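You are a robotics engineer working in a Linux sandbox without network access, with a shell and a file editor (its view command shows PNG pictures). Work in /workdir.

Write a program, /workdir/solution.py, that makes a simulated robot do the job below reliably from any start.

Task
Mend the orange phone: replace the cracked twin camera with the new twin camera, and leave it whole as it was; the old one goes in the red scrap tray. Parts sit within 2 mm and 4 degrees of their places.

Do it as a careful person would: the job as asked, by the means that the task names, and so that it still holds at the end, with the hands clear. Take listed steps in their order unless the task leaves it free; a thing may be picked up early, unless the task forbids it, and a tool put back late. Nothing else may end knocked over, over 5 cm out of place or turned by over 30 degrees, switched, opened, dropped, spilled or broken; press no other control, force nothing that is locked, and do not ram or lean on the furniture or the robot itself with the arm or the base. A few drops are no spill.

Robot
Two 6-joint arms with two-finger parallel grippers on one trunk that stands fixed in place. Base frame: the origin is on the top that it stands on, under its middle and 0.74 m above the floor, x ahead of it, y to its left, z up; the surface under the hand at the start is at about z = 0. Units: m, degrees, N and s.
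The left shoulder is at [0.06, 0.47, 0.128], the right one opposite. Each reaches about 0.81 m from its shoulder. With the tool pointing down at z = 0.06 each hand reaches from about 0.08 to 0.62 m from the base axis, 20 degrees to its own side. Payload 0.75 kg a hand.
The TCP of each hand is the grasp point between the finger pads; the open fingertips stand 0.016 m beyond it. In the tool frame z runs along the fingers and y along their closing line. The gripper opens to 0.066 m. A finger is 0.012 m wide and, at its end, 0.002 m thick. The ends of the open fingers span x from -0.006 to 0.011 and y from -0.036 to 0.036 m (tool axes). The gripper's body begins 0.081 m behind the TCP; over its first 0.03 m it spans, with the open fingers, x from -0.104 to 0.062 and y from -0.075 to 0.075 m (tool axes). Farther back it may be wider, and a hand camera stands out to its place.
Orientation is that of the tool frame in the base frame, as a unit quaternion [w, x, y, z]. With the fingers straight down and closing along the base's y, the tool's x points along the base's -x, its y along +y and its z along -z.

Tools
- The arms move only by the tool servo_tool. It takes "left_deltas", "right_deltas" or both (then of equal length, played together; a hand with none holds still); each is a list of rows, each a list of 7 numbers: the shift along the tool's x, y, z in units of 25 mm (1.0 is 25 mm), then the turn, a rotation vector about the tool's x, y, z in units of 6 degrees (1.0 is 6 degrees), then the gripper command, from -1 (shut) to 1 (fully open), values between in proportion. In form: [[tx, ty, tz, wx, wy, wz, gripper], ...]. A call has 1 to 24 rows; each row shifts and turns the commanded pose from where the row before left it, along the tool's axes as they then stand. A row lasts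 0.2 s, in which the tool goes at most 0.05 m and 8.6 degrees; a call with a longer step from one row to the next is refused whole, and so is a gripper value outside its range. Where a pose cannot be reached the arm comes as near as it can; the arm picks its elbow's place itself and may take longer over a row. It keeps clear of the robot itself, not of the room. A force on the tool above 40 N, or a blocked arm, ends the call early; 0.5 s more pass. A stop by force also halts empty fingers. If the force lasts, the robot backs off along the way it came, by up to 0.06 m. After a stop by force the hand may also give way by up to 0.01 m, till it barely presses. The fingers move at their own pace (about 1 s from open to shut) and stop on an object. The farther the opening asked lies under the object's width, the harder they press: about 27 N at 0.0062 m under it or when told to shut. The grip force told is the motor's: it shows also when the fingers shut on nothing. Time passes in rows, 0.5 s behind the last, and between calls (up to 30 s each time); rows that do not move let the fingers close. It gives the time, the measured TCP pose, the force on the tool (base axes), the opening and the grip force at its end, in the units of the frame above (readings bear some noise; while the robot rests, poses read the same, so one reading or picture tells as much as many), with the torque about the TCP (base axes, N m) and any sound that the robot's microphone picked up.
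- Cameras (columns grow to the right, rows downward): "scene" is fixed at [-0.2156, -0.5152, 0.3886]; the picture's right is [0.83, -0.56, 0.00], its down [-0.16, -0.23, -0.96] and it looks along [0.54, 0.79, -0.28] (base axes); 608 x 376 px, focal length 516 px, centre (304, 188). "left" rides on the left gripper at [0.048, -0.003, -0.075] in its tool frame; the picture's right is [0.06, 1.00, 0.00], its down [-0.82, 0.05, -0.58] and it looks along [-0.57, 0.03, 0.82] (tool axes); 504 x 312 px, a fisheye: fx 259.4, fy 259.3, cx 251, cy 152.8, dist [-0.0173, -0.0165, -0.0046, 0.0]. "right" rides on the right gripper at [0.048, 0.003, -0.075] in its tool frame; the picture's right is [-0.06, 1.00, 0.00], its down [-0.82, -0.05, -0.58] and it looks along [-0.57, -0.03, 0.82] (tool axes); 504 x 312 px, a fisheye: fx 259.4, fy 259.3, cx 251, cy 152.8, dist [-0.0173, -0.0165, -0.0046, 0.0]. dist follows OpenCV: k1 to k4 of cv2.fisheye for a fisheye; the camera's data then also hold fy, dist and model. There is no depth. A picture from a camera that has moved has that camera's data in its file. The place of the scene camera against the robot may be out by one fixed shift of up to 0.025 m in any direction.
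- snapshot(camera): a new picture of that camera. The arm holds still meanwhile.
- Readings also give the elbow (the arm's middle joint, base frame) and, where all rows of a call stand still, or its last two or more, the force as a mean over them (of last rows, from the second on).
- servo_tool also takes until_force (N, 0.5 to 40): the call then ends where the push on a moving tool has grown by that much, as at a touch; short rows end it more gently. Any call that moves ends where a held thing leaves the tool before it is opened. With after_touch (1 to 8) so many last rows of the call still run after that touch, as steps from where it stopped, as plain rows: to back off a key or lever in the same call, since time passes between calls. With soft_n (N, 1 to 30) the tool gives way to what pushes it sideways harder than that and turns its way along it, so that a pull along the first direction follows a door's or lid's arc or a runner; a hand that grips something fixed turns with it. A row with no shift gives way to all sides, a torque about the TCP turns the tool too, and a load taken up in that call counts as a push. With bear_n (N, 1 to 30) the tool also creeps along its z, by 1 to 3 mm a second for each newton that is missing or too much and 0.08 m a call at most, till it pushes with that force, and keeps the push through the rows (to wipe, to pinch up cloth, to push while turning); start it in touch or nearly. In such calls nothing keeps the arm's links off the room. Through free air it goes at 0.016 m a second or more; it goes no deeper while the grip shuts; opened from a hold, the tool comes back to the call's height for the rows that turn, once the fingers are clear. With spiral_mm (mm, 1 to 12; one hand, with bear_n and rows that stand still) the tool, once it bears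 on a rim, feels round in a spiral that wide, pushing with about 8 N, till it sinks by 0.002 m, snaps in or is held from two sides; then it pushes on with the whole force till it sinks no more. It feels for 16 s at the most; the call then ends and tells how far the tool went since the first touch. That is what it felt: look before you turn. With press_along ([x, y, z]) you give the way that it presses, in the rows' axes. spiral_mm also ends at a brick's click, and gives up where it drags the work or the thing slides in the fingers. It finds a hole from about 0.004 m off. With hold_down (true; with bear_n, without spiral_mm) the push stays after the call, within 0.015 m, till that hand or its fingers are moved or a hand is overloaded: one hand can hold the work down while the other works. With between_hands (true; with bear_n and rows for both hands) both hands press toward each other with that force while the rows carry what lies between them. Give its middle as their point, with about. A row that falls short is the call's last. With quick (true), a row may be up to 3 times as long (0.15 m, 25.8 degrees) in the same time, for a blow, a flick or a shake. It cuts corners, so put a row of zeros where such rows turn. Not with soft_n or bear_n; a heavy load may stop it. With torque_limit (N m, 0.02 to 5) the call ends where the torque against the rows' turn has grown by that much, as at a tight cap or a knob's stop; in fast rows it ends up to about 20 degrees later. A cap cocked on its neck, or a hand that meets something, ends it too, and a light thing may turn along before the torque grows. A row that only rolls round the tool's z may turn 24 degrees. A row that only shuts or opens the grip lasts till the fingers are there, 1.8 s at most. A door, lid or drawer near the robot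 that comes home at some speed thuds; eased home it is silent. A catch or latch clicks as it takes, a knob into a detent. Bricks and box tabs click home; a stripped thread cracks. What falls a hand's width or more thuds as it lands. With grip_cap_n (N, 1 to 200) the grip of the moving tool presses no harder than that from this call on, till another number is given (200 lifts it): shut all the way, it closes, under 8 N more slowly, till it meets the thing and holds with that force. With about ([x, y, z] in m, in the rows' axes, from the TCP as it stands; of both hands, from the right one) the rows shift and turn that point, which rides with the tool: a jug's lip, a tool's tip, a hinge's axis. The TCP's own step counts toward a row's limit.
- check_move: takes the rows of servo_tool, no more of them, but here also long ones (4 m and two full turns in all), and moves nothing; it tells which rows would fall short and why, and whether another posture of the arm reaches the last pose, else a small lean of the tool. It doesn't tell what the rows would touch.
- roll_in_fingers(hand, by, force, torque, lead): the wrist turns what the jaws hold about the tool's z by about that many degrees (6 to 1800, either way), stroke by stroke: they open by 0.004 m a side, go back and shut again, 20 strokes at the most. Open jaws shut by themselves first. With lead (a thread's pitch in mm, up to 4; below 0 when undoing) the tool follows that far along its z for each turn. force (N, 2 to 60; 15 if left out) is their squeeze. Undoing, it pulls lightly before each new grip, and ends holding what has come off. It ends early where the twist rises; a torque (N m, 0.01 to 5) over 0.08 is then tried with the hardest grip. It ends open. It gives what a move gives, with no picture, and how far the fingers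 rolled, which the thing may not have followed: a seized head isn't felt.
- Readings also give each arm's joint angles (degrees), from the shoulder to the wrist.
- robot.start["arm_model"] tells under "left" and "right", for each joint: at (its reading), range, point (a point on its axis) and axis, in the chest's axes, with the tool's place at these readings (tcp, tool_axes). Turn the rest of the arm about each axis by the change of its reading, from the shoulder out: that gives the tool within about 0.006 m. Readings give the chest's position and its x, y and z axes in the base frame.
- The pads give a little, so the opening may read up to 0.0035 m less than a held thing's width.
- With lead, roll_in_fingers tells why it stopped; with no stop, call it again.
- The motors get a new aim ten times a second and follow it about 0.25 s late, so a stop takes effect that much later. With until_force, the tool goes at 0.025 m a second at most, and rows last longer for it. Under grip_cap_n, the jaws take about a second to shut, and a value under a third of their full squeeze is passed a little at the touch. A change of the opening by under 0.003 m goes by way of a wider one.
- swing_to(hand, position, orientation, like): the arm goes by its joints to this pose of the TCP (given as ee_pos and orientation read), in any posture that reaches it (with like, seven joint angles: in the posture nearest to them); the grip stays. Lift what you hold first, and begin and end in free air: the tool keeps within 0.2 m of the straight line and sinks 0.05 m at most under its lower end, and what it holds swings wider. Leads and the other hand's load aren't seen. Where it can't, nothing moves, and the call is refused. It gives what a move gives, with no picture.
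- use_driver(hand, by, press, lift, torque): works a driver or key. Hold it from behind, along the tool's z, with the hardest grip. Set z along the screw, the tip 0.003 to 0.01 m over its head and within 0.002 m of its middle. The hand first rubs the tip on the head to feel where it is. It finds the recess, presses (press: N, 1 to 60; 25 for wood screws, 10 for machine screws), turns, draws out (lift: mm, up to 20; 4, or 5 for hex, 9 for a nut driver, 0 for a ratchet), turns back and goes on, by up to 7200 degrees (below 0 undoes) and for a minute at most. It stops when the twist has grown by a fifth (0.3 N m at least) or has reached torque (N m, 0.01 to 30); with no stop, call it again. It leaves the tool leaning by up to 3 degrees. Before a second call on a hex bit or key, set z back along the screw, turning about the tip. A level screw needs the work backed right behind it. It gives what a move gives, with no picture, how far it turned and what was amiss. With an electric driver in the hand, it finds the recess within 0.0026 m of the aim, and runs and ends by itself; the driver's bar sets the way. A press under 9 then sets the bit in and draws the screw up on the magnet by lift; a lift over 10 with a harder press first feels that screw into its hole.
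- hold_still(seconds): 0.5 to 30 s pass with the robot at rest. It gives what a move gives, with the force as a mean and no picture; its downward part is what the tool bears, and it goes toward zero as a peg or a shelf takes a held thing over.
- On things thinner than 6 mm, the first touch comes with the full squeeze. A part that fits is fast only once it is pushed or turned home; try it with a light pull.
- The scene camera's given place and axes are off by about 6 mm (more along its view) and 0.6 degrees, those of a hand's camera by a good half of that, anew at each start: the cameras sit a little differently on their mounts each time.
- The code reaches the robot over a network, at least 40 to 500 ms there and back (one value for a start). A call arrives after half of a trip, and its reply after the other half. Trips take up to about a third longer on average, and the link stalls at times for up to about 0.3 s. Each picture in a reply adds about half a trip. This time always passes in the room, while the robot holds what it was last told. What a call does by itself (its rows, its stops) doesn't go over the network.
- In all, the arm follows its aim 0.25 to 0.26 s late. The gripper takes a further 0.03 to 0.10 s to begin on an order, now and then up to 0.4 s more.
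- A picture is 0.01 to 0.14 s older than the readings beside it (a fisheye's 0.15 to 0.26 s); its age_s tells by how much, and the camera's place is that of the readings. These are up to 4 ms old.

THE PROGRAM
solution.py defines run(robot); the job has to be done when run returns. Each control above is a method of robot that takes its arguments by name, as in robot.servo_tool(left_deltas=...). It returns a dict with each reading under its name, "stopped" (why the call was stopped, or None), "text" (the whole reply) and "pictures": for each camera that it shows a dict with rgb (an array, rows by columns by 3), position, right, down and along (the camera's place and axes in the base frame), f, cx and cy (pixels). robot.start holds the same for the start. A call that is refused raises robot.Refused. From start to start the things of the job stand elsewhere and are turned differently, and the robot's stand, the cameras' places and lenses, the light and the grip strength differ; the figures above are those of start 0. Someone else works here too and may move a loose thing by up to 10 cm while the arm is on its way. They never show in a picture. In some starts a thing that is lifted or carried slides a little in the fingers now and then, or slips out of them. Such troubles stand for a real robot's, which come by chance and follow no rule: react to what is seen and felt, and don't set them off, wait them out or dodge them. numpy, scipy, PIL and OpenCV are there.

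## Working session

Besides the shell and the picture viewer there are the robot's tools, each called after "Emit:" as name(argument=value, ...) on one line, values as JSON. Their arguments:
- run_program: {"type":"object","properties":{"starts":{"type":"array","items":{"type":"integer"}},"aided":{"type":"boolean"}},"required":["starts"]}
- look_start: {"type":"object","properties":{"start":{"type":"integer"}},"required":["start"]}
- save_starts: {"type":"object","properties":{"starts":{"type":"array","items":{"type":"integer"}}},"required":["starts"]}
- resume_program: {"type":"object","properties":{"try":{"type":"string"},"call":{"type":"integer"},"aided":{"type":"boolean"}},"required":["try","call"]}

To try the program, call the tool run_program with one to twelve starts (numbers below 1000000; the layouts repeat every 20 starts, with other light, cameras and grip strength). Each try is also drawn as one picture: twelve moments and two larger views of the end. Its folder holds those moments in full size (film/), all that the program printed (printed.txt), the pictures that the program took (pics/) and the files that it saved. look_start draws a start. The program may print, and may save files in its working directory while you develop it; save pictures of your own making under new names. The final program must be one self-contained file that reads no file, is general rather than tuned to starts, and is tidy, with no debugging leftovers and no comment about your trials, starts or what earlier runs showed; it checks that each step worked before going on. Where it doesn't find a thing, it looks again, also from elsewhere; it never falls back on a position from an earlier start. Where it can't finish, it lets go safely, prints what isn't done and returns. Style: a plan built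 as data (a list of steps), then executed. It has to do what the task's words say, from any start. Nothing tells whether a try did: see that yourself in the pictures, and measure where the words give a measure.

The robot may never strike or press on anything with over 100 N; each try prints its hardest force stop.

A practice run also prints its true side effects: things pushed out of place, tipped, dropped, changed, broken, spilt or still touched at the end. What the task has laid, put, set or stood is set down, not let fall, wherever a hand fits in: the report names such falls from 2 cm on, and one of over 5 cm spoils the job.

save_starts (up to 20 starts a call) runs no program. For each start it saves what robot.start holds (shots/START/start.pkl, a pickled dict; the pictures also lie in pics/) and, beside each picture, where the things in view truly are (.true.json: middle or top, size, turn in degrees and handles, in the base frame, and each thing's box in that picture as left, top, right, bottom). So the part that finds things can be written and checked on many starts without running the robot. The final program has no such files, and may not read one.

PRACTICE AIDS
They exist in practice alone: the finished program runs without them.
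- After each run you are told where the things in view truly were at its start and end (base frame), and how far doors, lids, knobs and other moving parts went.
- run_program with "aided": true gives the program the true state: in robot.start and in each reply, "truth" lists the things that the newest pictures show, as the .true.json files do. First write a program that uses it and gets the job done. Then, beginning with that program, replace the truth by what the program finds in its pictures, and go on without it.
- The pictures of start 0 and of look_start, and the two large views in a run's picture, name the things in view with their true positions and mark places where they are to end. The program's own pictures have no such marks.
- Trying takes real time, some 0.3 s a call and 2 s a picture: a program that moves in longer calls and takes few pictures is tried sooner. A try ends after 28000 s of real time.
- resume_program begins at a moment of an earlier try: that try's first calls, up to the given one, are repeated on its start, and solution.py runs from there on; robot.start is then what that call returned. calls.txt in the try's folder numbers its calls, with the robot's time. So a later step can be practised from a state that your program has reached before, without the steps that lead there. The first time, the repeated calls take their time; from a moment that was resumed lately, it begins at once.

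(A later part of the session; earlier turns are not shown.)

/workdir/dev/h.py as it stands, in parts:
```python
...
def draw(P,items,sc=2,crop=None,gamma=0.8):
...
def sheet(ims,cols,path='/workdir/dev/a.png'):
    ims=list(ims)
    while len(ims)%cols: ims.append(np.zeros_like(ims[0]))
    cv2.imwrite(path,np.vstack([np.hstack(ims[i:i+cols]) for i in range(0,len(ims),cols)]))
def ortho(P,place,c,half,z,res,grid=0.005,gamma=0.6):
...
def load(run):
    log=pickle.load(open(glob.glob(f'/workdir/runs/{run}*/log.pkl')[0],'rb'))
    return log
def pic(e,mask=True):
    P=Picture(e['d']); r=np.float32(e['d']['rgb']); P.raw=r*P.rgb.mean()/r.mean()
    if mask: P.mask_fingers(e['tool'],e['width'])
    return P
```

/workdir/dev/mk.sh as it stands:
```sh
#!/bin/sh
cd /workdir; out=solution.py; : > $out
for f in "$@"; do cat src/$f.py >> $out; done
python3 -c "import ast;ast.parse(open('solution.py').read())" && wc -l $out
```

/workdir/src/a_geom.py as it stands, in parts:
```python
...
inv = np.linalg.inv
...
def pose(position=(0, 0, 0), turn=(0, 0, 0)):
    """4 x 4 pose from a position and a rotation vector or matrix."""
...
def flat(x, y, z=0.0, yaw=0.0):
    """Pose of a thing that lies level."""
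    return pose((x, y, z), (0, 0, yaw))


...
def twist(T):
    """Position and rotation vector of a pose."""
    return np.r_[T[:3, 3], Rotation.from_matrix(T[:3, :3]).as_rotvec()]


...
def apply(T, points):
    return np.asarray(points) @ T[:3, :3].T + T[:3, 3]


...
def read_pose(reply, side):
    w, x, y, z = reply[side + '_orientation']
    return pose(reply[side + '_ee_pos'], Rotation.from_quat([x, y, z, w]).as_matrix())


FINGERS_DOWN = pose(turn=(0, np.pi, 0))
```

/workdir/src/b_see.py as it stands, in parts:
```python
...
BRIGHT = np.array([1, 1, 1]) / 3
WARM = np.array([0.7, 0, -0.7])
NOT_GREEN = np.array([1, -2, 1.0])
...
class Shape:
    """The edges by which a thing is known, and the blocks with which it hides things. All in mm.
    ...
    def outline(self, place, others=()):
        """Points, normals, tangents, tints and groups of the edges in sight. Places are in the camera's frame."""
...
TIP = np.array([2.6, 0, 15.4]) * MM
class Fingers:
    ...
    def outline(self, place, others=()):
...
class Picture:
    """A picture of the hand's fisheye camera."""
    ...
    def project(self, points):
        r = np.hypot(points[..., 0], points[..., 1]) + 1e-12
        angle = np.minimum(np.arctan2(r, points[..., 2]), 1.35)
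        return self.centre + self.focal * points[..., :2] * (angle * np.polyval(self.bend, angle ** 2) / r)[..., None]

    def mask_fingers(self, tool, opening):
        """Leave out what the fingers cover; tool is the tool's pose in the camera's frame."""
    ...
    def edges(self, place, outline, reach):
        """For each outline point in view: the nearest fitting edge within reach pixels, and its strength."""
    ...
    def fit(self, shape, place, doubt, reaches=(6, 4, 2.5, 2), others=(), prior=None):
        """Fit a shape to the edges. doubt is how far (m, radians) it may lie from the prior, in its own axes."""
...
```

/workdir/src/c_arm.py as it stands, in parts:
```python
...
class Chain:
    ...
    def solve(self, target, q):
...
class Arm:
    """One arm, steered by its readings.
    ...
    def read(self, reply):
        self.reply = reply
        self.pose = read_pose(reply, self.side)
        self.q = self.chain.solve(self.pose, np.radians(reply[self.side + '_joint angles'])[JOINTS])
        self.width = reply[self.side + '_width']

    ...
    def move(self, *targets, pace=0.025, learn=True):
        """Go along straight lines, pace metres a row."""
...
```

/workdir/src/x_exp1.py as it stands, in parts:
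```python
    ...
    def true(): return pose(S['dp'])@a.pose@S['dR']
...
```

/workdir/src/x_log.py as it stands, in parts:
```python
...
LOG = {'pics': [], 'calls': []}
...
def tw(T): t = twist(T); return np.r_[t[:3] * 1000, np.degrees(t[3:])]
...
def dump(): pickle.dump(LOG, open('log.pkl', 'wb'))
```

View /workdir/dev/a.png

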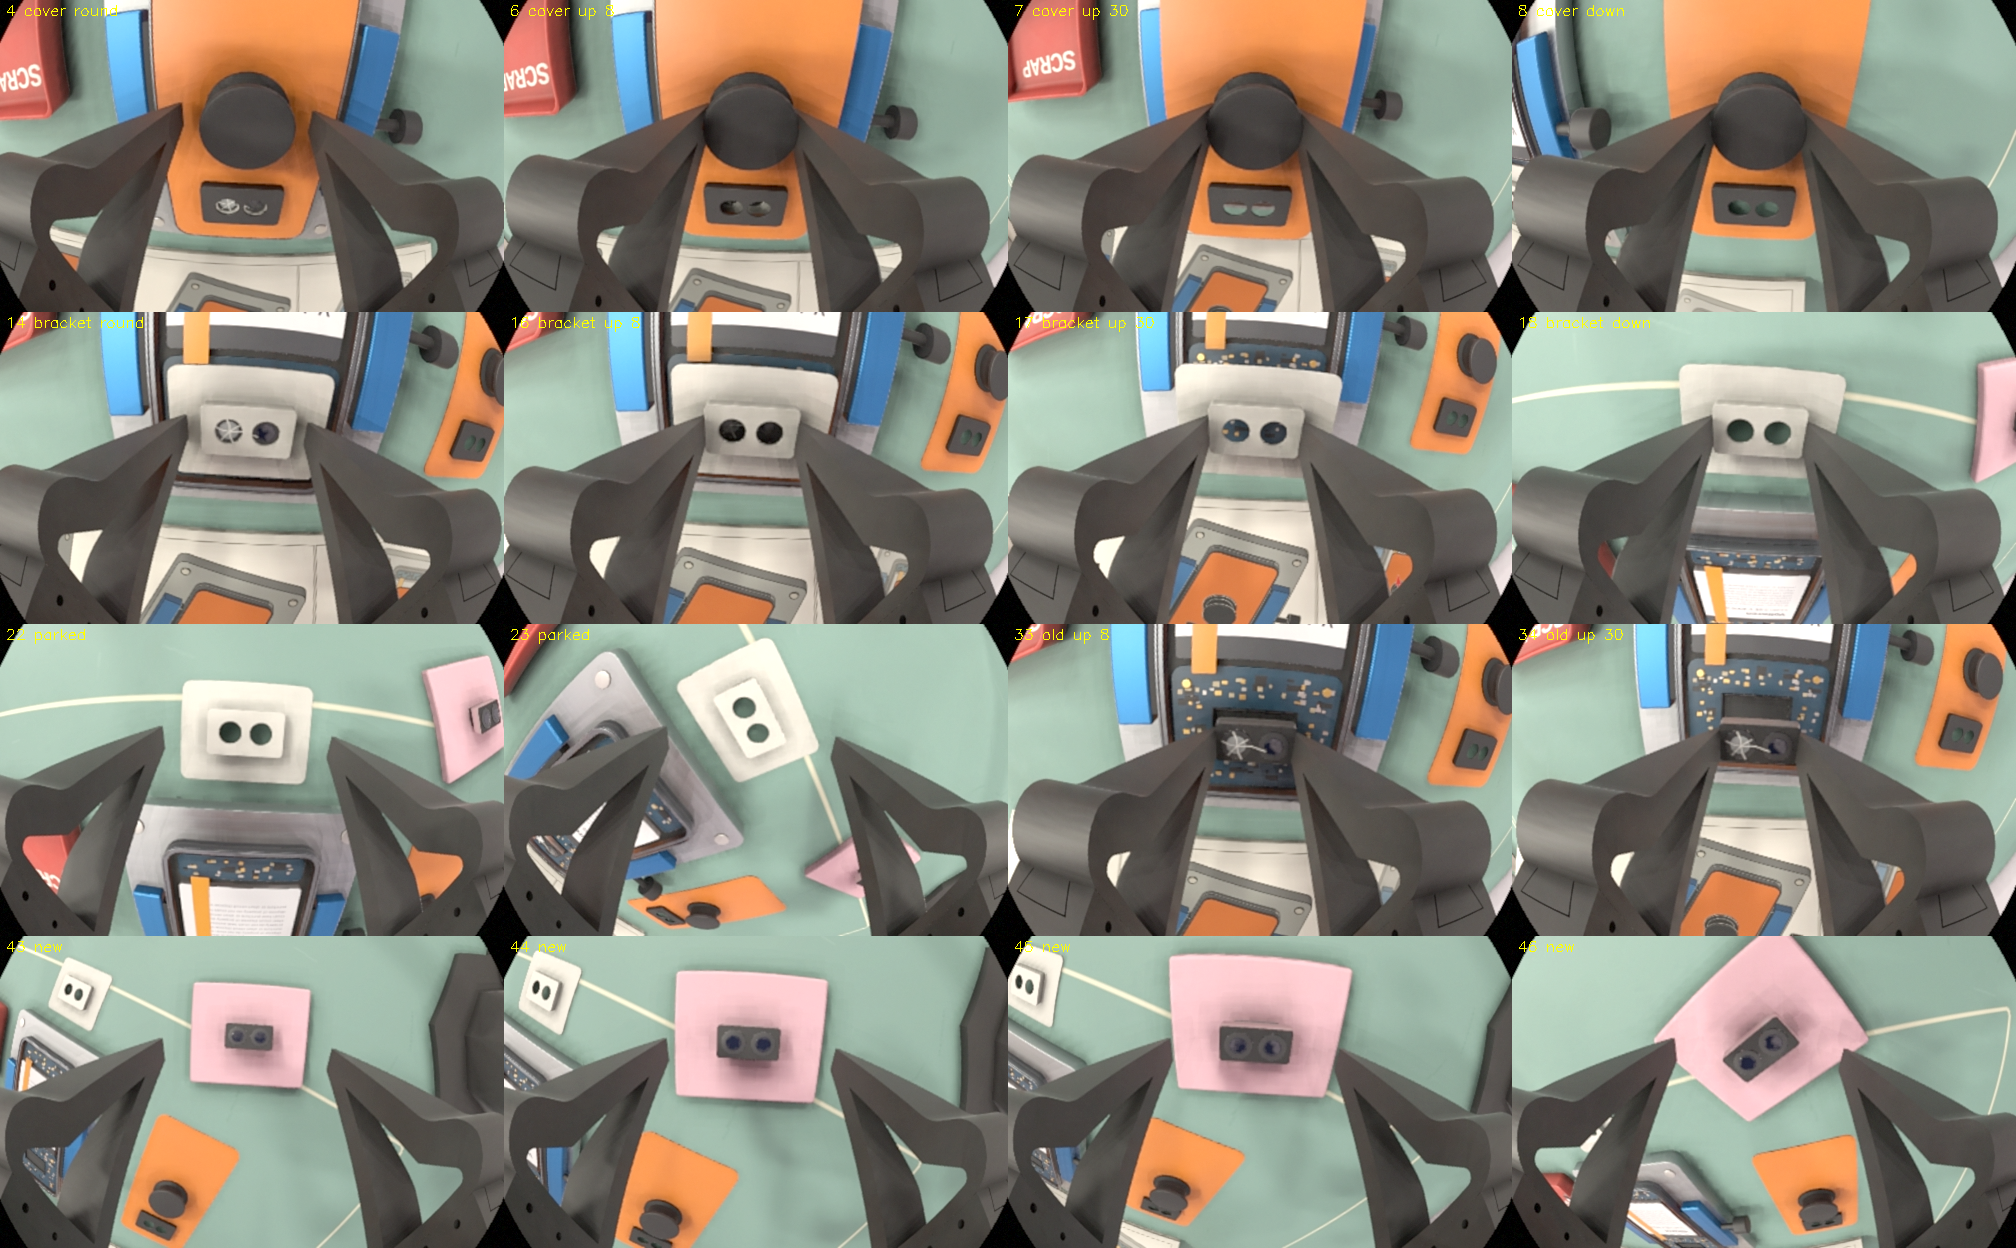

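```bash
cd /workdir && cat > dev/t2.py <<'E'
from h import *
L=load('007')['pics']
ims=[]
for i,z in ((36,.021),(11,.022),(42,.021)):
    P=pic(L[i]); ims.append(ortho(P,L[i]['place'],(0,0),(.1,.065),z,.0002,grid=.01,gamma=.6))
sheet(ims,3)
E
python3 dev/t2.py
```

```text
(no output)
```

View /workdir/dev/a.png

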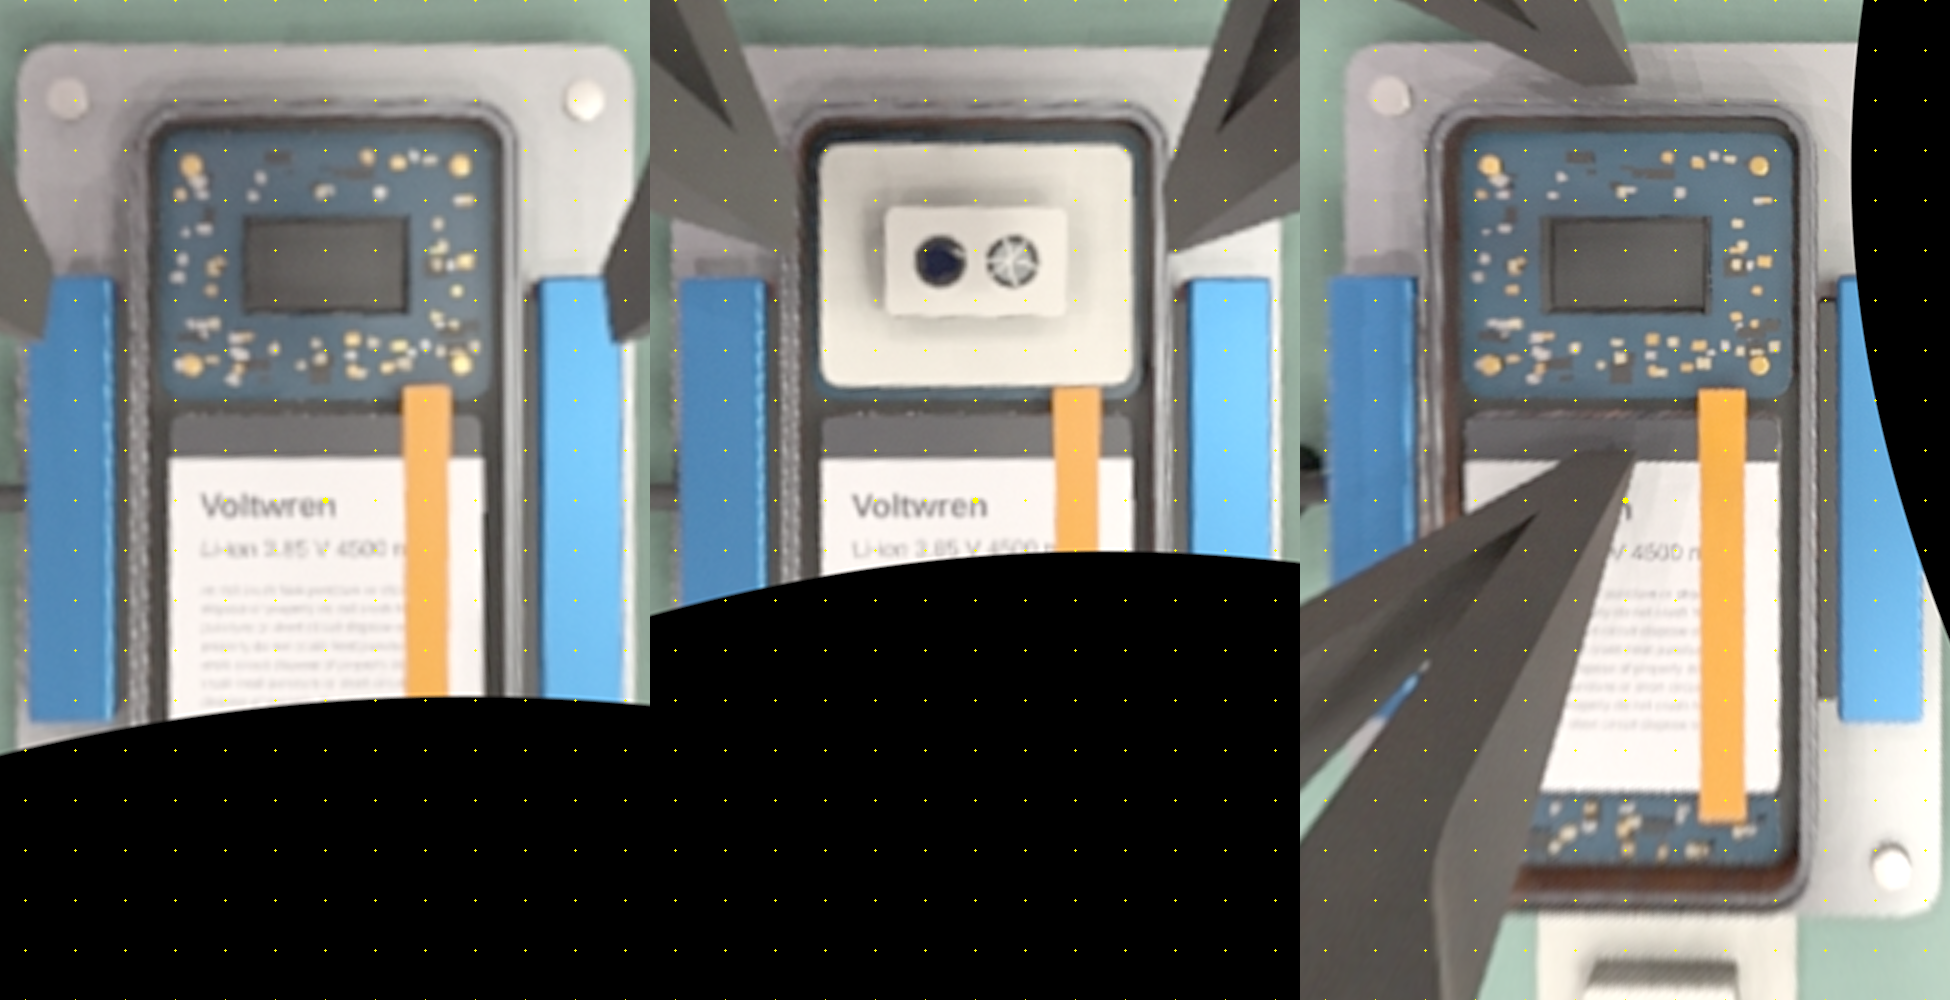

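```bash
cd /workdir && cat > dev/ba.py <<'E'
from h import *
def bundle(views,G,FIX=(),iters=8,verbose=True):
    """views: dicts with P, place, make(G)->Shape, others, optional doubt/prior"""
    keys=[k for k in G if k not in FIX]
    for it in range(iters):
        reach=4 if it<iters//2 else 2
        H=np.eye(len(keys))*1.0; bb=np.zeros(len(keys)); back=[]; allr=[]; cache={}
        for v in views:
            mk=v['make']
            if mk not in cache:
                S=mk(G); S.groups=np.arange(len(S.points)); D=[]
                for k in keys:
                    for d in (1e-3,-1e-3):
                        S2=mk({**G,k:G[k]+d})
                        if len(S2.points)==len(S.points): break
                    else: S2=S; print('no derivative',k)
                    D.append((S2,d))
                cache[mk]=(S,D)
            S,D=cache[mk]; P=v['P']; X=v['place']
            p,f,a,s,idx=P.edges(X,S.outline(X,v.get('others',())),reach)
            facing=((inv(X)[:3,3]-S.points[idx])*S.normals[idx]).sum(1)>0
            def res(p,X=X): return ((P.project(apply(X,p))-f)*a).sum(1)
            def pts(S): q=S.points[idx].copy(); q[facing,2]=S.feet[idx][facing]; return q
            r=res(p); w=np.clip((s-2)/6,0,1)**.5/(1+(r/(reach/4))**2)
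            A=np.array([(res(pts(S2))-r)/d for S2,d in D]).T*w[:,None]
            B=np.array([(res(p,X@pose(e[:3]*1e-5,e[3:]*1e-5))-r)/1e-5 for e in np.eye(6)]).T*w[:,None]; rw=r*w
            if 'doubt' in v:
                pull=.6/np.array(v['doubt']); B=np.vstack([B,np.diag(pull)]); A=np.vstack([A,np.zeros((6,len(keys)))]); rw=np.r_[rw,pull*twist(inv(v['prior'])@X)]
            Pi=np.linalg.pinv(B); A2=A-B@(Pi@A); r2=rw-B@(Pi@rw); H+=A2.T@A2; bb+=A2.T@r2; back.append((Pi,A,rw)); allr.append(r[s>3.5])
        dx=-np.linalg.solve(H,bb)
        for k,d in zip(keys,dx): G[k]+=d
        for v,(Pi,A,r) in zip(views,back): x=-Pi@(r+A@dx); v['place']=v['place']@pose(x[:3],x[3:])
    sd=np.sqrt(np.diag(inv(H)))*.3
    print('median resid',np.median(np.abs(np.concatenate(allr))))
    print(', '.join('%s=%.2f(%.2f)'%(k,G[k],s) for k,s in zip(keys,sd)))
    return G
E
cat > dev/ba2.py <<'E'
from ba import *
G=dict(phx=95.2,phy=65.1,pr=9,pz=12.1,rx=83,ry=54,rr=3.9,rz=13.7,jx=44.5,jy=51.1,jh=8.3,jz=20.8,
 chx=78,chy=37,cr=9.2,cz=24.2,bx=47.1,bhx=13.4,bhy=20.4,br=3.7,bz=28.3,kx=-3.9,kr=16.8,kz=40,
 lx=-25,lhx=33,ly=0,lhy=31,lz=21,ux=-21,uhx=43,uy=-20,uhy=4.5,uz=21.5,gx=47,ghx=20,ghy=27,gr=2.2,gz=21.2,ox=47,ohx=10,ohy=17,oz=21,
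 ax=47,ay=0,ahx=24,ahy=31,ar=4,az=22,hy=7.2,hr=5,hz=27,hhx=11,hhy=18)
B0=[((0,0,81,40,11),12,20.5),((0,51.1,44.5,8.3,1),12,20.8),((0,-51.1,44.5,8.3,1),12,20.8),((0,78,10,17,1),5,25)]
def holder(g):
    E=[((0,0,g['phx'],g['phy'],g['pr']),g['pz'],None,NOT_GREEN,4)]
    E+=[((sx*g['rx'],sy*g['ry'],g['rr'],g['rr'],g['rr']),g['rz'],g['rz'],BRIGHT,2) for sx in(1,-1) for sy in(1,-1)]
    E+=[((0,s*g['jy'],g['jx'],g['jh'],1),g['jz'],None,-WARM,3) for s in(1,-1)]
    return E
def inner(g):
    return [((g['lx'],g['ly'],g['lhx'],g['lhy'],0),g['lz'],g['lz'],BRIGHT,2.5,lambda p,n:(np.abs(p[:,1]+20)>6)),
      ((g['ux'],g['uy'],g['uhx'],g['uhy'],0),g['uz'],g['uz'],WARM,2.5,lambda p,n:(n[:,0]<.5)&(p[:,0]<20))]
def closed(g):
    return Shape(holder(g)+[((0,0,g['chx'],g['chy'],g['cr']),g['cz'],g['cz'],WARM,3),((g['bx'],0,g['bhx'],g['bhy'],g['br']),g['bz'],g['cz'],-WARM,2.5),((g['kx'],0,g['kr'],g['kr'],g['kr']),g['kz'],None,-WARM,2.5)],
       B0+[((-4,0,17,17,17),24.5,39.5),((47,0,12,19,3),24.5,28),((0,0,78,37,9),20,24)])
def withb(g):
    return Shape(holder(g)+inner(g)+[((g['ax'],g['ay'],g['ahx'],g['ahy'],g['ar']),g['az'],g['az'],BRIGHT,2.5,lambda p,n:(n[:,0]>-.5)|(np.abs(p[:,1]+20)>6))]+[((g['ax'],g['ay']+s*g['hy'],g['hr'],g['hr'],g['hr']),g['hz'],None,-BRIGHT,1.5) for s in (1,)],B0)
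def empty(g):
    return Shape(holder(g)+inner(g)+[((g['gx']+sx*g['ghx'],sy*g['ghy'],g['gr'],g['gr'],g['gr']),g['gz'],g['gz'],WARM,1.2) for sx in(1,-1) for sy in(1,-1)]+[((g['ox'],0,g['ohx'],g['ohy'],0),g['oz'],g['oz'],WARM,1.5)],B0)
L=load('007')['pics']
views=[dict(P=pic(L[i]),place=L[i]['place'],make=m) for m,ii in ((closed,range(5)),(withb,range(11,16)),(empty,range(36,43))) for i in ii]
L3=pickle.load(open('runs/003_start0/log.pkl','rb')); tool=L[0]['tool']
for i,m in [(k,closed) for k in range(4)]+[(k,withb) for k in range(14,20)]:
    d=L3[i]['pictures']['left']; P=Picture(d); P.mask_fingers(tool,.066)
    T=pose([-.001,-.0007,.0008])@read_pose(L3[i]['read'],'left')@pose(turn=np.radians([.4,0,-2.5]))
    f=P.fit(m(G),tool@inv(T)@flat(.35,.1),(.01,.05),(10,8,6,4,2.5,2)); views.append(dict(P=P,place=f.place,make=m)); print(round(f.share,2),end=' ')
bundle(views,G,['chx','kz','hhx','hhy'],10)
sheet([draw(v['P'],[(v['make'](G),v['place'])],1.3) for v in [views[i] for i in (0,3,5,7,10,12,14,16,25)]],3)
E
python3 dev/ba2.py
```

```text
0.98 0.79 0.93 0.99 0.88 0.83 0.75 0.71 0.76 0.72 median resid 0.1453220904124144
phx=95.07(0.05), phy=65.08(0.04), pr=8.66(0.11), pz=12.22(0.08), rx=82.87(0.04), ry=53.93(0.03), rr=3.99(0.01), rz=13.82(0.07), jx=44.39(0.03), jy=51.18(0.03), jh=8.20(0.02), jz=20.93(0.07), chy=37.02(0.02), cr=9.26(0.10), cz=24.22(0.07), bx=47.13(0.04), bhx=13.28(0.04), bhy=20.38(0.02), br=3.56(0.10), bz=28.40(0.09), kx=-3.88(0.04), kr=16.79(0.02), lx=-24.38(0.03), lhx=32.58(0.03), ly=-0.08(0.01), lhy=31.02(0.02), lz=22.12(0.07), ux=-20.24(0.22), uhx=42.27(0.22), uy=-20.00(0.02), uhy=4.41(0.01), uz=22.38(0.08), gx=46.96(0.03), ghx=19.99(0.02), ghy=26.97(0.02), gr=1.77(0.01), gz=20.77(0.09), ox=46.99(0.03), ohx=10.12(0.02), ohy=17.16(0.02), oz=20.25(0.09),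 ax=46.67(0.03), ay=-0.01(0.02), ahx=23.98(0.02), ahy=30.87(0.02), ar=4.51(0.07), az=23.22(0.08), hy=6.82(0.03), hr=5.04(0.03), hz=27.84(0.10)
```

View /workdir/dev/a.png

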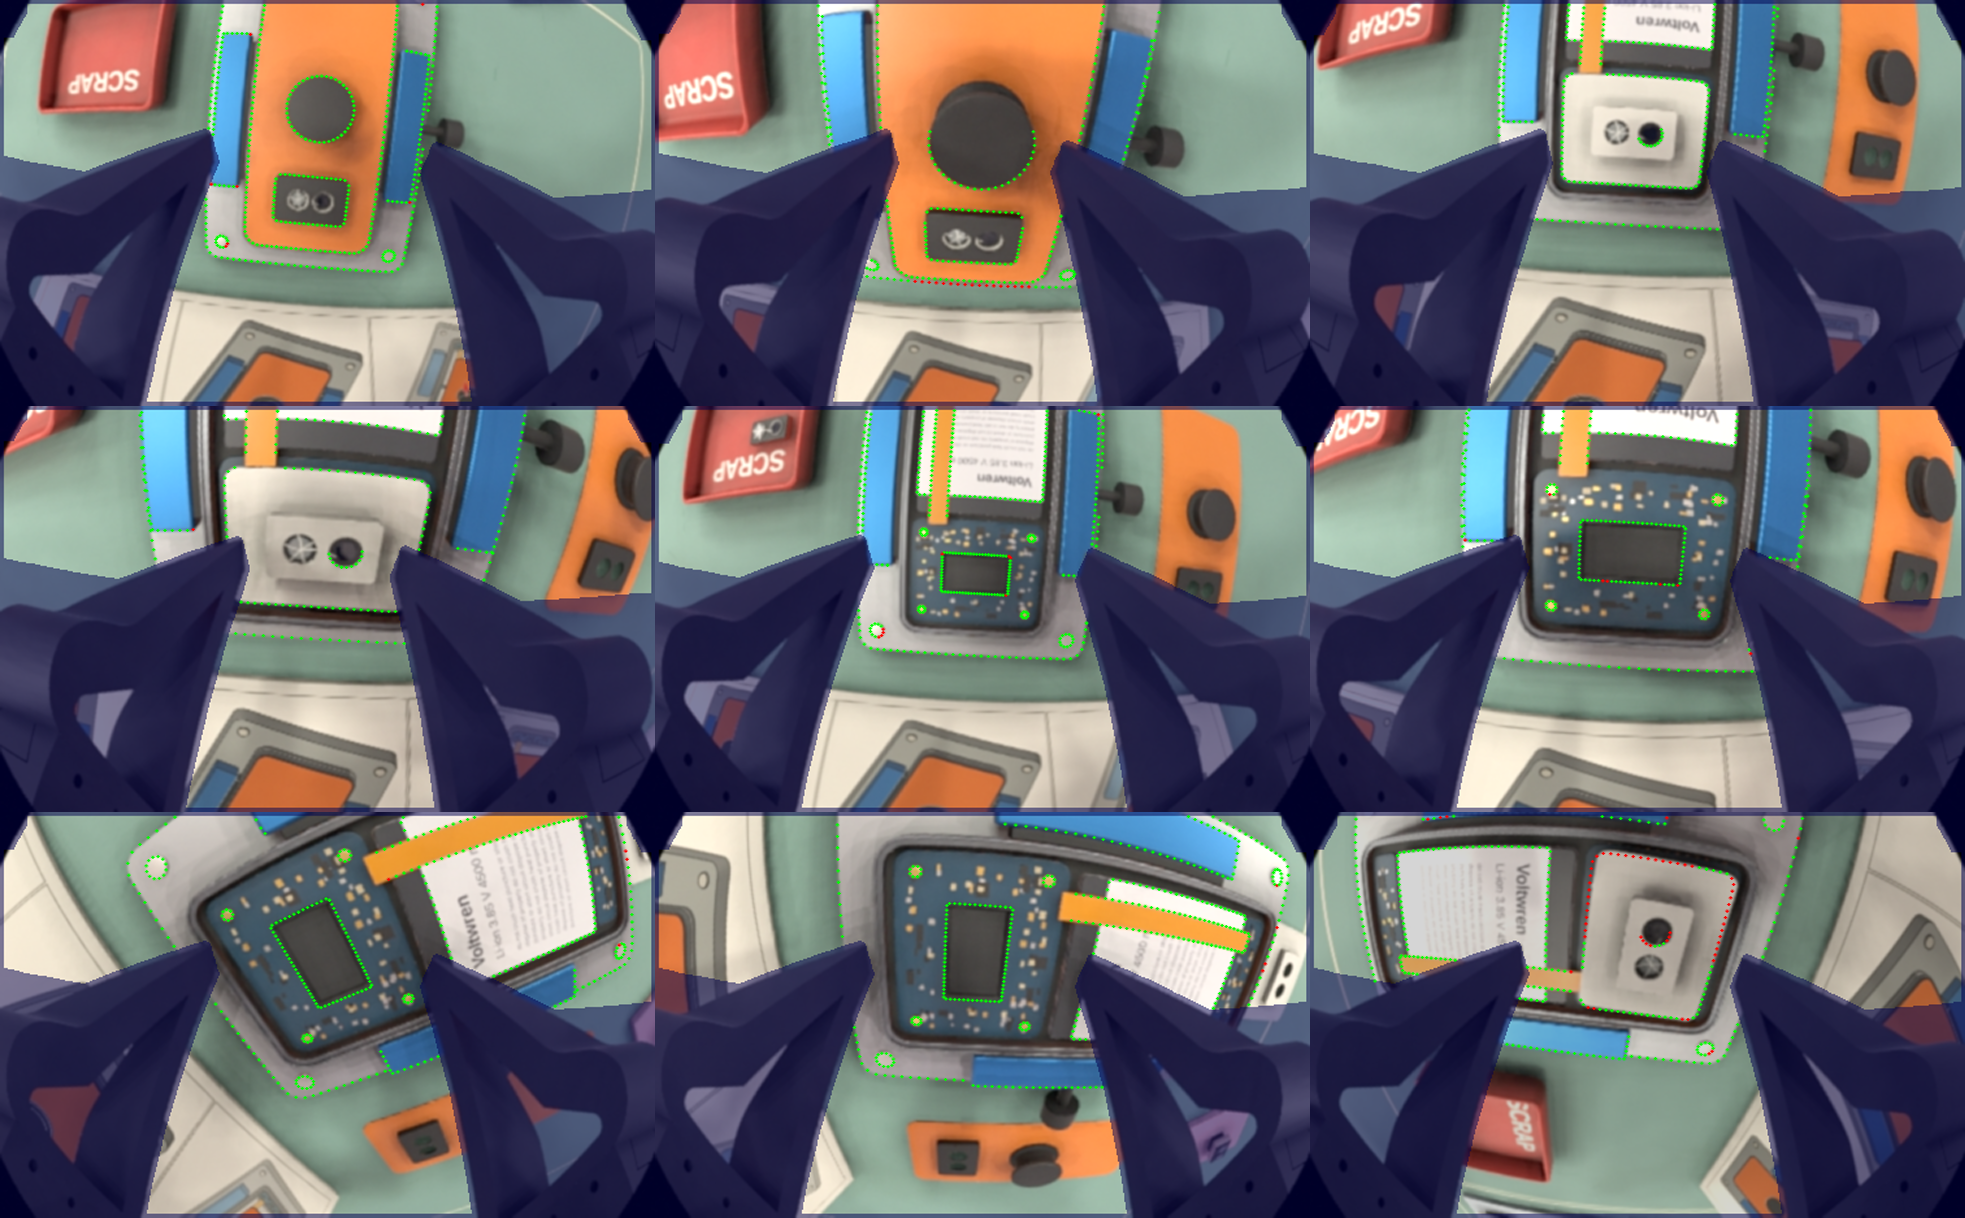

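```bash
cd /workdir && cat > dev/t2.py <<'E'
from h import *
L=load('007')['pics']
ims=[]
for i,z in ((44,.023),(45,.023),(46,.023)):
    P=pic(L[i]); X=L[i]['place']@flat(-.16,.145,0,np.radians(25)); ims.append(ortho(P,X,(0,0),(.02,.03),z,.0001,grid=.005,gamma=.6))
for i in (0,36,24):
    P=pic(L[i]); X=L[i]['place']@flat(-.04,-.155); ims.append(ortho(P,X,(0,0),(.05,.075),.022,.00025,grid=.01,gamma=.6))
sheet(ims,3)
E
python3 dev/t2.py
```

```text
(no output)
```

View /workdir/dev/a.png

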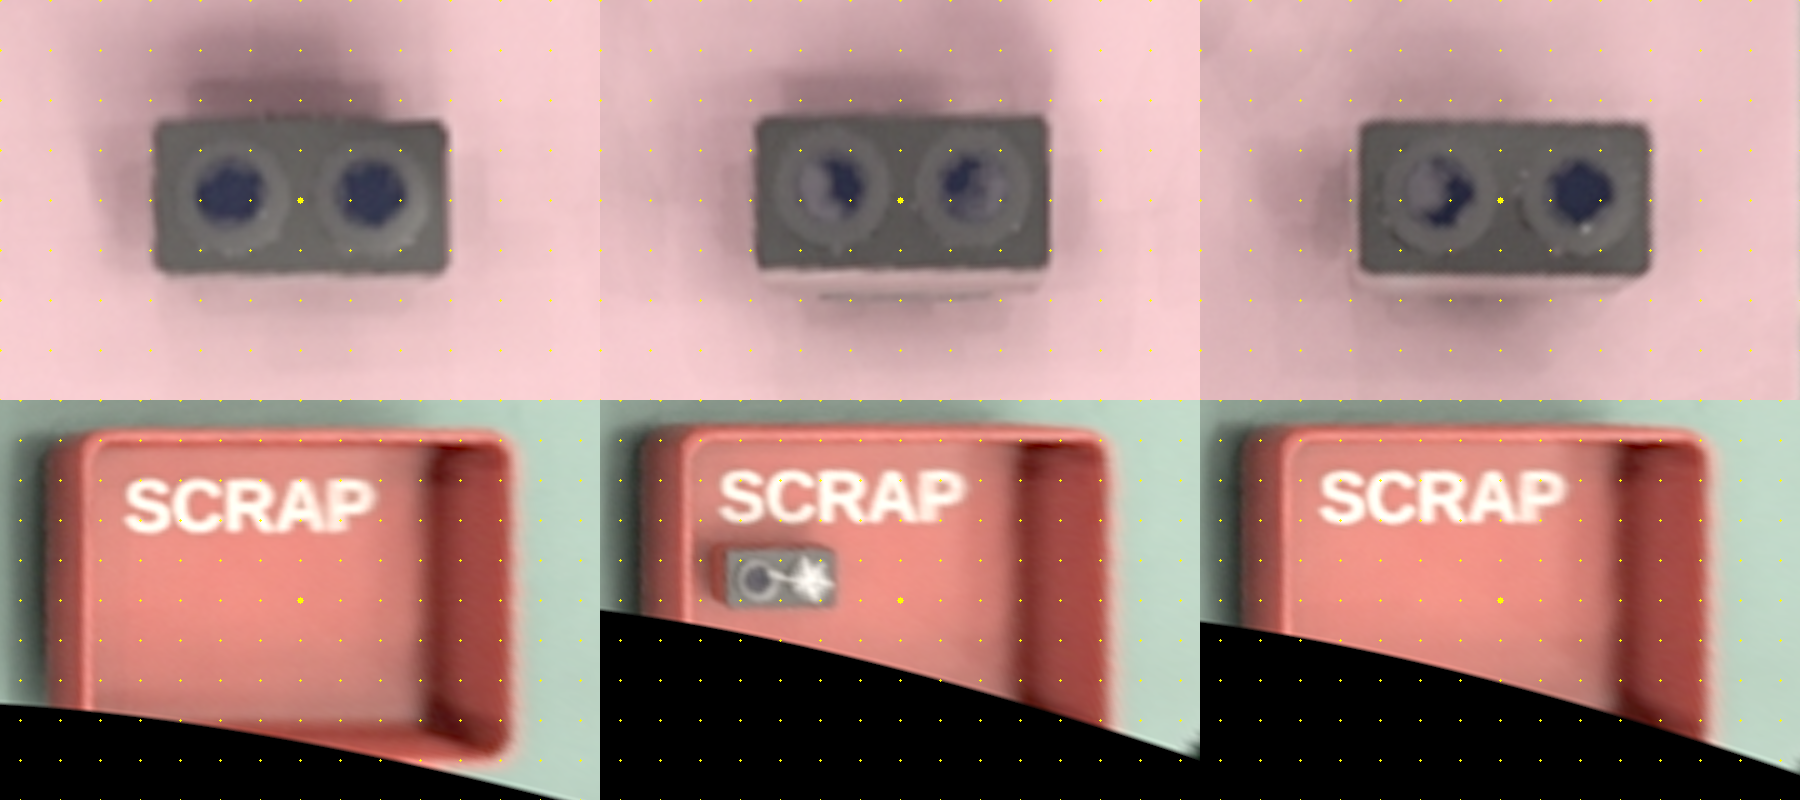

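```bash
cd /workdir && cat > dev/ba3.py <<'E'
from ba import *
L=load('007')['pics']
G=dict(shx=35,shy=40,sr=2,sz=5,chx=7.7,chy=14.7,cr=1.5,cz=21.5,cx=0,cy=0,ly=7,lr=3.5,lz=23)
def rest(g):
    return Shape([((0,0,g['shx'],g['shy'],g['sr']),g['sz'],None,NOT_GREEN,2.5),((g['cx'],g['cy'],g['chx'],g['chy'],g['cr']),g['cz'],g['cz'],-BRIGHT,1)]+[((g['cx'],g['cy']+s*g['ly'],g['lr'],g['lr'],g['lr']),g['lz'],g['lz'],-WARM,1) for s in (1,-1)])
views=[]
for i in (43,44,45,46,22,21):
    P=pic(L[i]); X=L[i]['place']@flat(-.16,.145,0,np.radians(25)); f=P.fit(rest(G),X,(.005,.02)); views.append(dict(P=P,place=f.place,make=rest,prior=X,doubt=[.001]*3+[.008]*3))
bundle(views,G,['shy','lz'],10)
for v in views: print(tw(inv(v['prior'])@v['place']))
ims=[draw(v['P'],[(v['make'](G),v['place'])],2,(130,0,380,200)) for v in views[:4]]
G=dict(ahx=24,ahy=31,ar=4,az=1.0,hy=7,hr=5,hz=6,hf=5)
def brk(g):
    return Shape([((0,0,g['ahx'],g['ahy'],g['ar']),g['az'],g['az'],BRIGHT,2)]+[((0,s*g['hy'],g['hr'],g['hr'],g['hr']),g['hz'],g['hf'],-BRIGHT,1) for s in (1,-1)])
def brk(g):
    S=Shape([((0,0,g['ahx'],g['ahy'],g['ar']),g['az'],g['az'],BRIGHT,2)]+[((0,s*g['hy'],g['hr'],g['hr'],g['hr']),g['hf'],g['hz'],-BRIGHT,1) for s in (1,-1)]); return S
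views=[]
for i in (21,22,23,43,44,18,19,20,16,17):
    P=pic(L[i]); X=L[i]['place']@flat(-.13,0)
    if i in (16,17): X=L[15]['place']@flat(.047,0,.021)
    f=P.fit(brk(G),X,(.005,.02)); views.append(dict(P=P,place=f.place,make=brk,prior=X,doubt=[.002]*3+[.008]*3))
bundle(views,G,['az','ahy'],10)
for v in views: print(tw(inv(v['prior'])@v['place']))
ims+=[draw(v['P'],[(v['make'](G),v['place'])],2,(130,0,380,200)) for v in [views[k] for k in (1,2,5,9)]]
sheet(ims,4)
E
python3 dev/ba3.py
```

```text
median resid 0.1053547052857418
shx=35.01(0.02), sr=3.07(0.12), sz=7.09(0.13), chx=7.90(0.01), chy=14.99(0.02), cr=1.91(0.08), cz=21.19(0.13), cx=0.27(0.05), cy=-0.12(0.04), ly=7.11(0.07), lr=3.23(0.05)
[-0.088  0.497 -0.048  0.125  0.132  0.074]
[ 0.266  0.108  0.261  0.189  0.15  -0.054]
[ 1.009 -0.038  0.494  0.076  0.37   0.074]
[ 0.437 -0.465  0.534  0.92   0.009 -0.043]
[-0.371  0.8    0.02  -0.029 -0.121  0.144]
[-0.387  0.933 -0.109 -0.199 -0.241  0.284]
median resid 0.10862078560358612
ahx=24.02(0.01), ar=4.34(0.06), hy=7.01(0.01), hr=5.07(0.01), hz=6.03(0.05), hf=5.45(0.04)
[ 0.332 -0.84  -0.652 -0.042  0.053  0.111]
[ 0.379 -1.021 -0.493  0.001 -0.057  0.147]
[ 0.257  0.117  0.06   0.224 -0.341  0.038]
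[ 0.159 -1.768 -1.41   0.303  0.203 -0.075]
[ 0.477 -2.052 -0.727  0.136  0.313 -0.098]
[ 0.591 -0.917  0.189  0.09  -0.072 -0.075]
[ 0.561 -0.947  0.138  0.051 -0.233  0.075]
[ 0.666 -1.063 -0.033 -0.038 -0.065  0.045]
[-0.074 -0.055  0.303  0.011 -0.309  0.041]
[-0.134 -0.105  0.301 -0.028 -0.146  0.054]
```

View /workdir/dev/a.png

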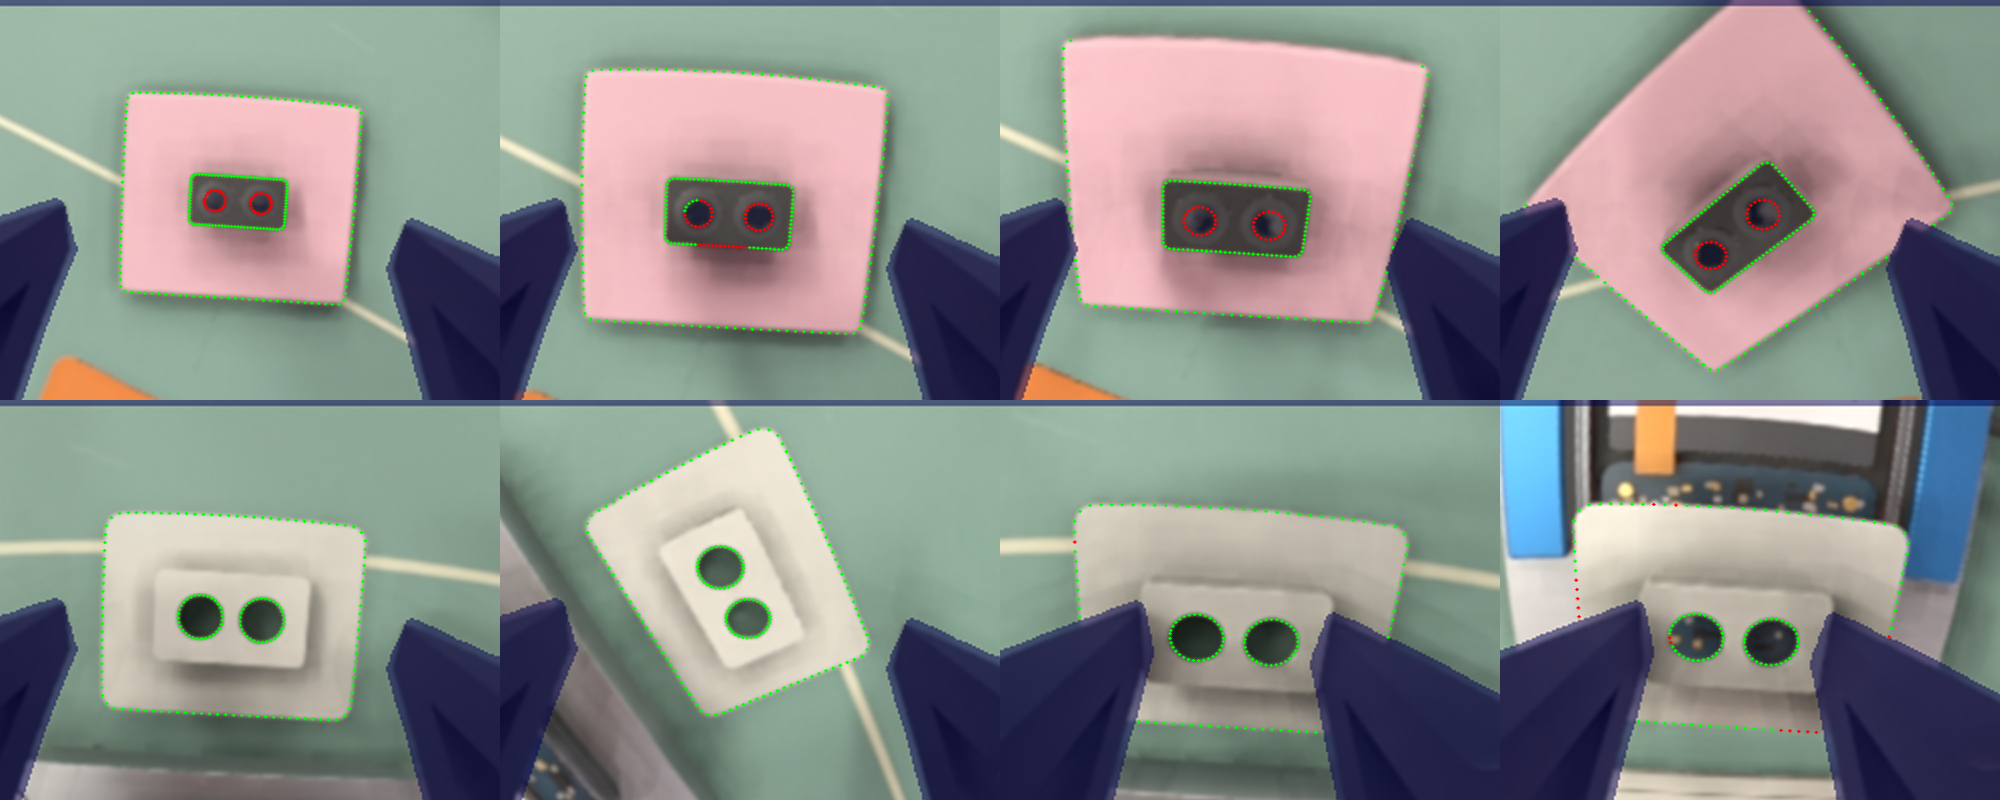

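```bash
cd /workdir && python3 - <<'E'
import pickle,json
for i in range(20):
    s=pickle.load(open(f'shots/{i}/start.pkl','rb')); T={}
    for c in ('scene','left','right'):
        for t in json.load(open(f'shots/{i}/pics/000_{c}.true.json'))['things']: T[t['name']]=t
    g=lambda n:(T[n]['centre'][:2],T[n]['yaw']) if n in T else None
    print(i,g('orange phone cover'),g('camera rest'),g('camera leaflet'),[round(v,2) for v in s['left_ee_pos']],[round(v,2) for v in s['right_ee_pos']])
E
cat > src/x_exp2.py <<'E'

def hand(x,y,z,yaw=0,pitch=0):
    return pose((x,y,z),Rotation.from_euler('ZY',[yaw,pitch],degrees=True).as_matrix())@FINGERS_DOWN@pose(-TIP)
def run(robot):
    try: go(robot)
    finally: dump()
def go(robot):
    LOG['start']=robot.start
    b=Arm(robot,'right',robot.start); b.move(hand(.25,-.35,.24))
    a=Arm(robot,'left',robot.start); a.read(b.reply); T={}
    def look(tag,*v):
        a.move(hand(*v)); a.rest(); r=robot.snapshot(camera='left'); T.update({t['name']:t for t in r['truth']})
        LOG['pics'].append(dict(d=r['pictures']['left'],tag=tag,width=a.width,truth=r['truth'],pose=a.pose,q=a.q))
    look('s',.37,.17,.2,0,20); look('s',.26,.2,.2,0,20); look('s',.15,.17,.2,0,20)
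    x,y,_=T['orange phone cover']['centre']
    for v in [(-.03,.06,.12,0,15),(-.03,-.06,.12,0,15),(0,0,.07,0,5),(.04,0,.05,0,0),(-.05,.1,.06,-30,0),(-.12,0,.05,0,0),(-.04,0,.06,35,0),(-.04,-.12,.06,20,0)]:
        look('v',x+v[0],y+v[1],*v[2:])
    x,y,_=T['camera rest']['centre']
    a.move(hand(x,y,.1,T['camera rest']['yaw']+90,0)); look('r',x,y,.05,T['camera rest']['yaw']+90,0); look('r',x,y,.03,T['camera rest']['yaw']+90,0)
    a.move(hand(x,y,.1,T['camera rest']['yaw']+90,0))
E
dev/mk.sh a_geom b_see c_arm x_log x_exp2
```

```text
0 ([0.35, 0.1], -90.0) ([0.19, 0.245], -65.0) ([0.576, 0.083], -89.0) [0.34, 0.25, 0.27] [0.35, -0.06, 0.22]
1 ([0.35, 0.1], -90.0) ([0.18, 0.142], -86.0) ([0.554, 0.094], -93.0) [0.29, 0.2, 0.28] [0.28, -0.07, 0.27]
2 ([0.35, 0.1], -90.0) ([0.374, 0.226], -118.0) ([0.596, 0.084], -97.0) [0.27, 0.23, 0.32] [0.35, -0.04, 0.22]
3 ([0.35, 0.1], -90.0) ([0.167, 0.175], -54.0) ([0.61, 0.093], -92.0) [0.33, 0.25, 0.25] [0.35, -0.04, 0.22]
4 ([0.35, 0.1], -90.0) ([0.398, 0.281], -72.0) ([0.597, 0.087], -84.0) [0.3, 0.29, 0.3] [0.35, -0.05, 0.22]
5 ([0.35, 0.1], -90.0) ([0.369, 0.282], -71.0) ([0.572, 0.196], -83.0) [0.34, 0.24, 0.27] [0.35, -0.07, 0.22]
6 ([0.35, 0.2], -90.0) ([0.401, 0.312], -77.0) ([0.588, 0.191], -90.0) [0.29, 0.3, 0.33] [0.4, -0.47, 0.2]
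7 ([0.25, 0.1], -90.0) ([0.192, 0.28], -109.0) ([0.508, 0.179], -92.0) [0.44, 0.41, 0.25] [0.29, 0.0, 0.22]
8 ([0.35, 0.1], -90.0) ([0.28, 0.216], -115.0) ([0.596, 0.125], -86.0) [0.36, 0.31, 0.22] [0.29, -0.02, 0.22]
9 ([0.35, 0.1], -90.0) ([0.175, 0.178], -81.0) ([0.574, 0.197], -89.0) [0.32, 0.27, 0.3] [0.35, -0.06, 0.22]
10 ([0.25, 0.15], -90.0) ([0.097, 0.201], -121.0) ([0.482, 0.162], -78.0) [0.29, 0.44, 0.3] [0.4, -0.47, 0.2]
11 ([0.35, 0.1], -90.0) ([0.17, 0.119], -64.0) ([0.594, 0.208], -82.0) [0.3, 0.19, 0.28] [0.35, -0.04, 0.22]
12 ([0.3, 0.1], -90.0) ([0.288, 0.256], -92.0) ([0.496, 0.037], -88.0) [0.36, 0.31, 0.24] [0.35, -0.06, 0.22]
13 ([0.35, 0.1], -90.0) ([0.19, 0.145], -91.0) ([0.598, 0.034], -86.0) [0.29, 0.2, 0.28] [0.35, -0.07, 0.22]
14 ([0.35, 0.2], -90.0) ([0.169, 0.218], -123.0) ([0.604, 0.133], -87.0) [0.31, 0.37, 0.26] [0.4, -0.47, 0.2]
15 ([0.35, 0.1], -90.0) ([0.187, 0.128], -54.0) ([0.587, 0.19], -97.0) [0.32, 0.27, 0.3] [0.35, -0.03, 0.22]
16 ([0.35, 0.1], -90.0) ([0.253, 0.215], -72.0) ([0.607, 0.13], -92.0) [0.36, 0.3, 0.27] [0.29, -0.01, 0.22]
17 ([0.35, 0.15], -90.0) ([0.303, 0.275], -83.0) ([0.578, 0.065], -100.0) [0.38, 0.35, 0.22] [0.4, -0.47, 0.2]
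18 ([0.35, 0.2], -90.0) ([0.323, 0.323], -112.0) ([0.597, 0.118], -82.0) [0.29, 0.34, 0.27] [0.4, -0.47, 0.2]
19 ([0.35, 0.15], -90.0) ([0.39, 0.288], -113.0) ([0.602, 0.192], -87.0) [0.35, 0.37, 0.24] [0.29, -0.01, 0.22]
450 solution.py
```

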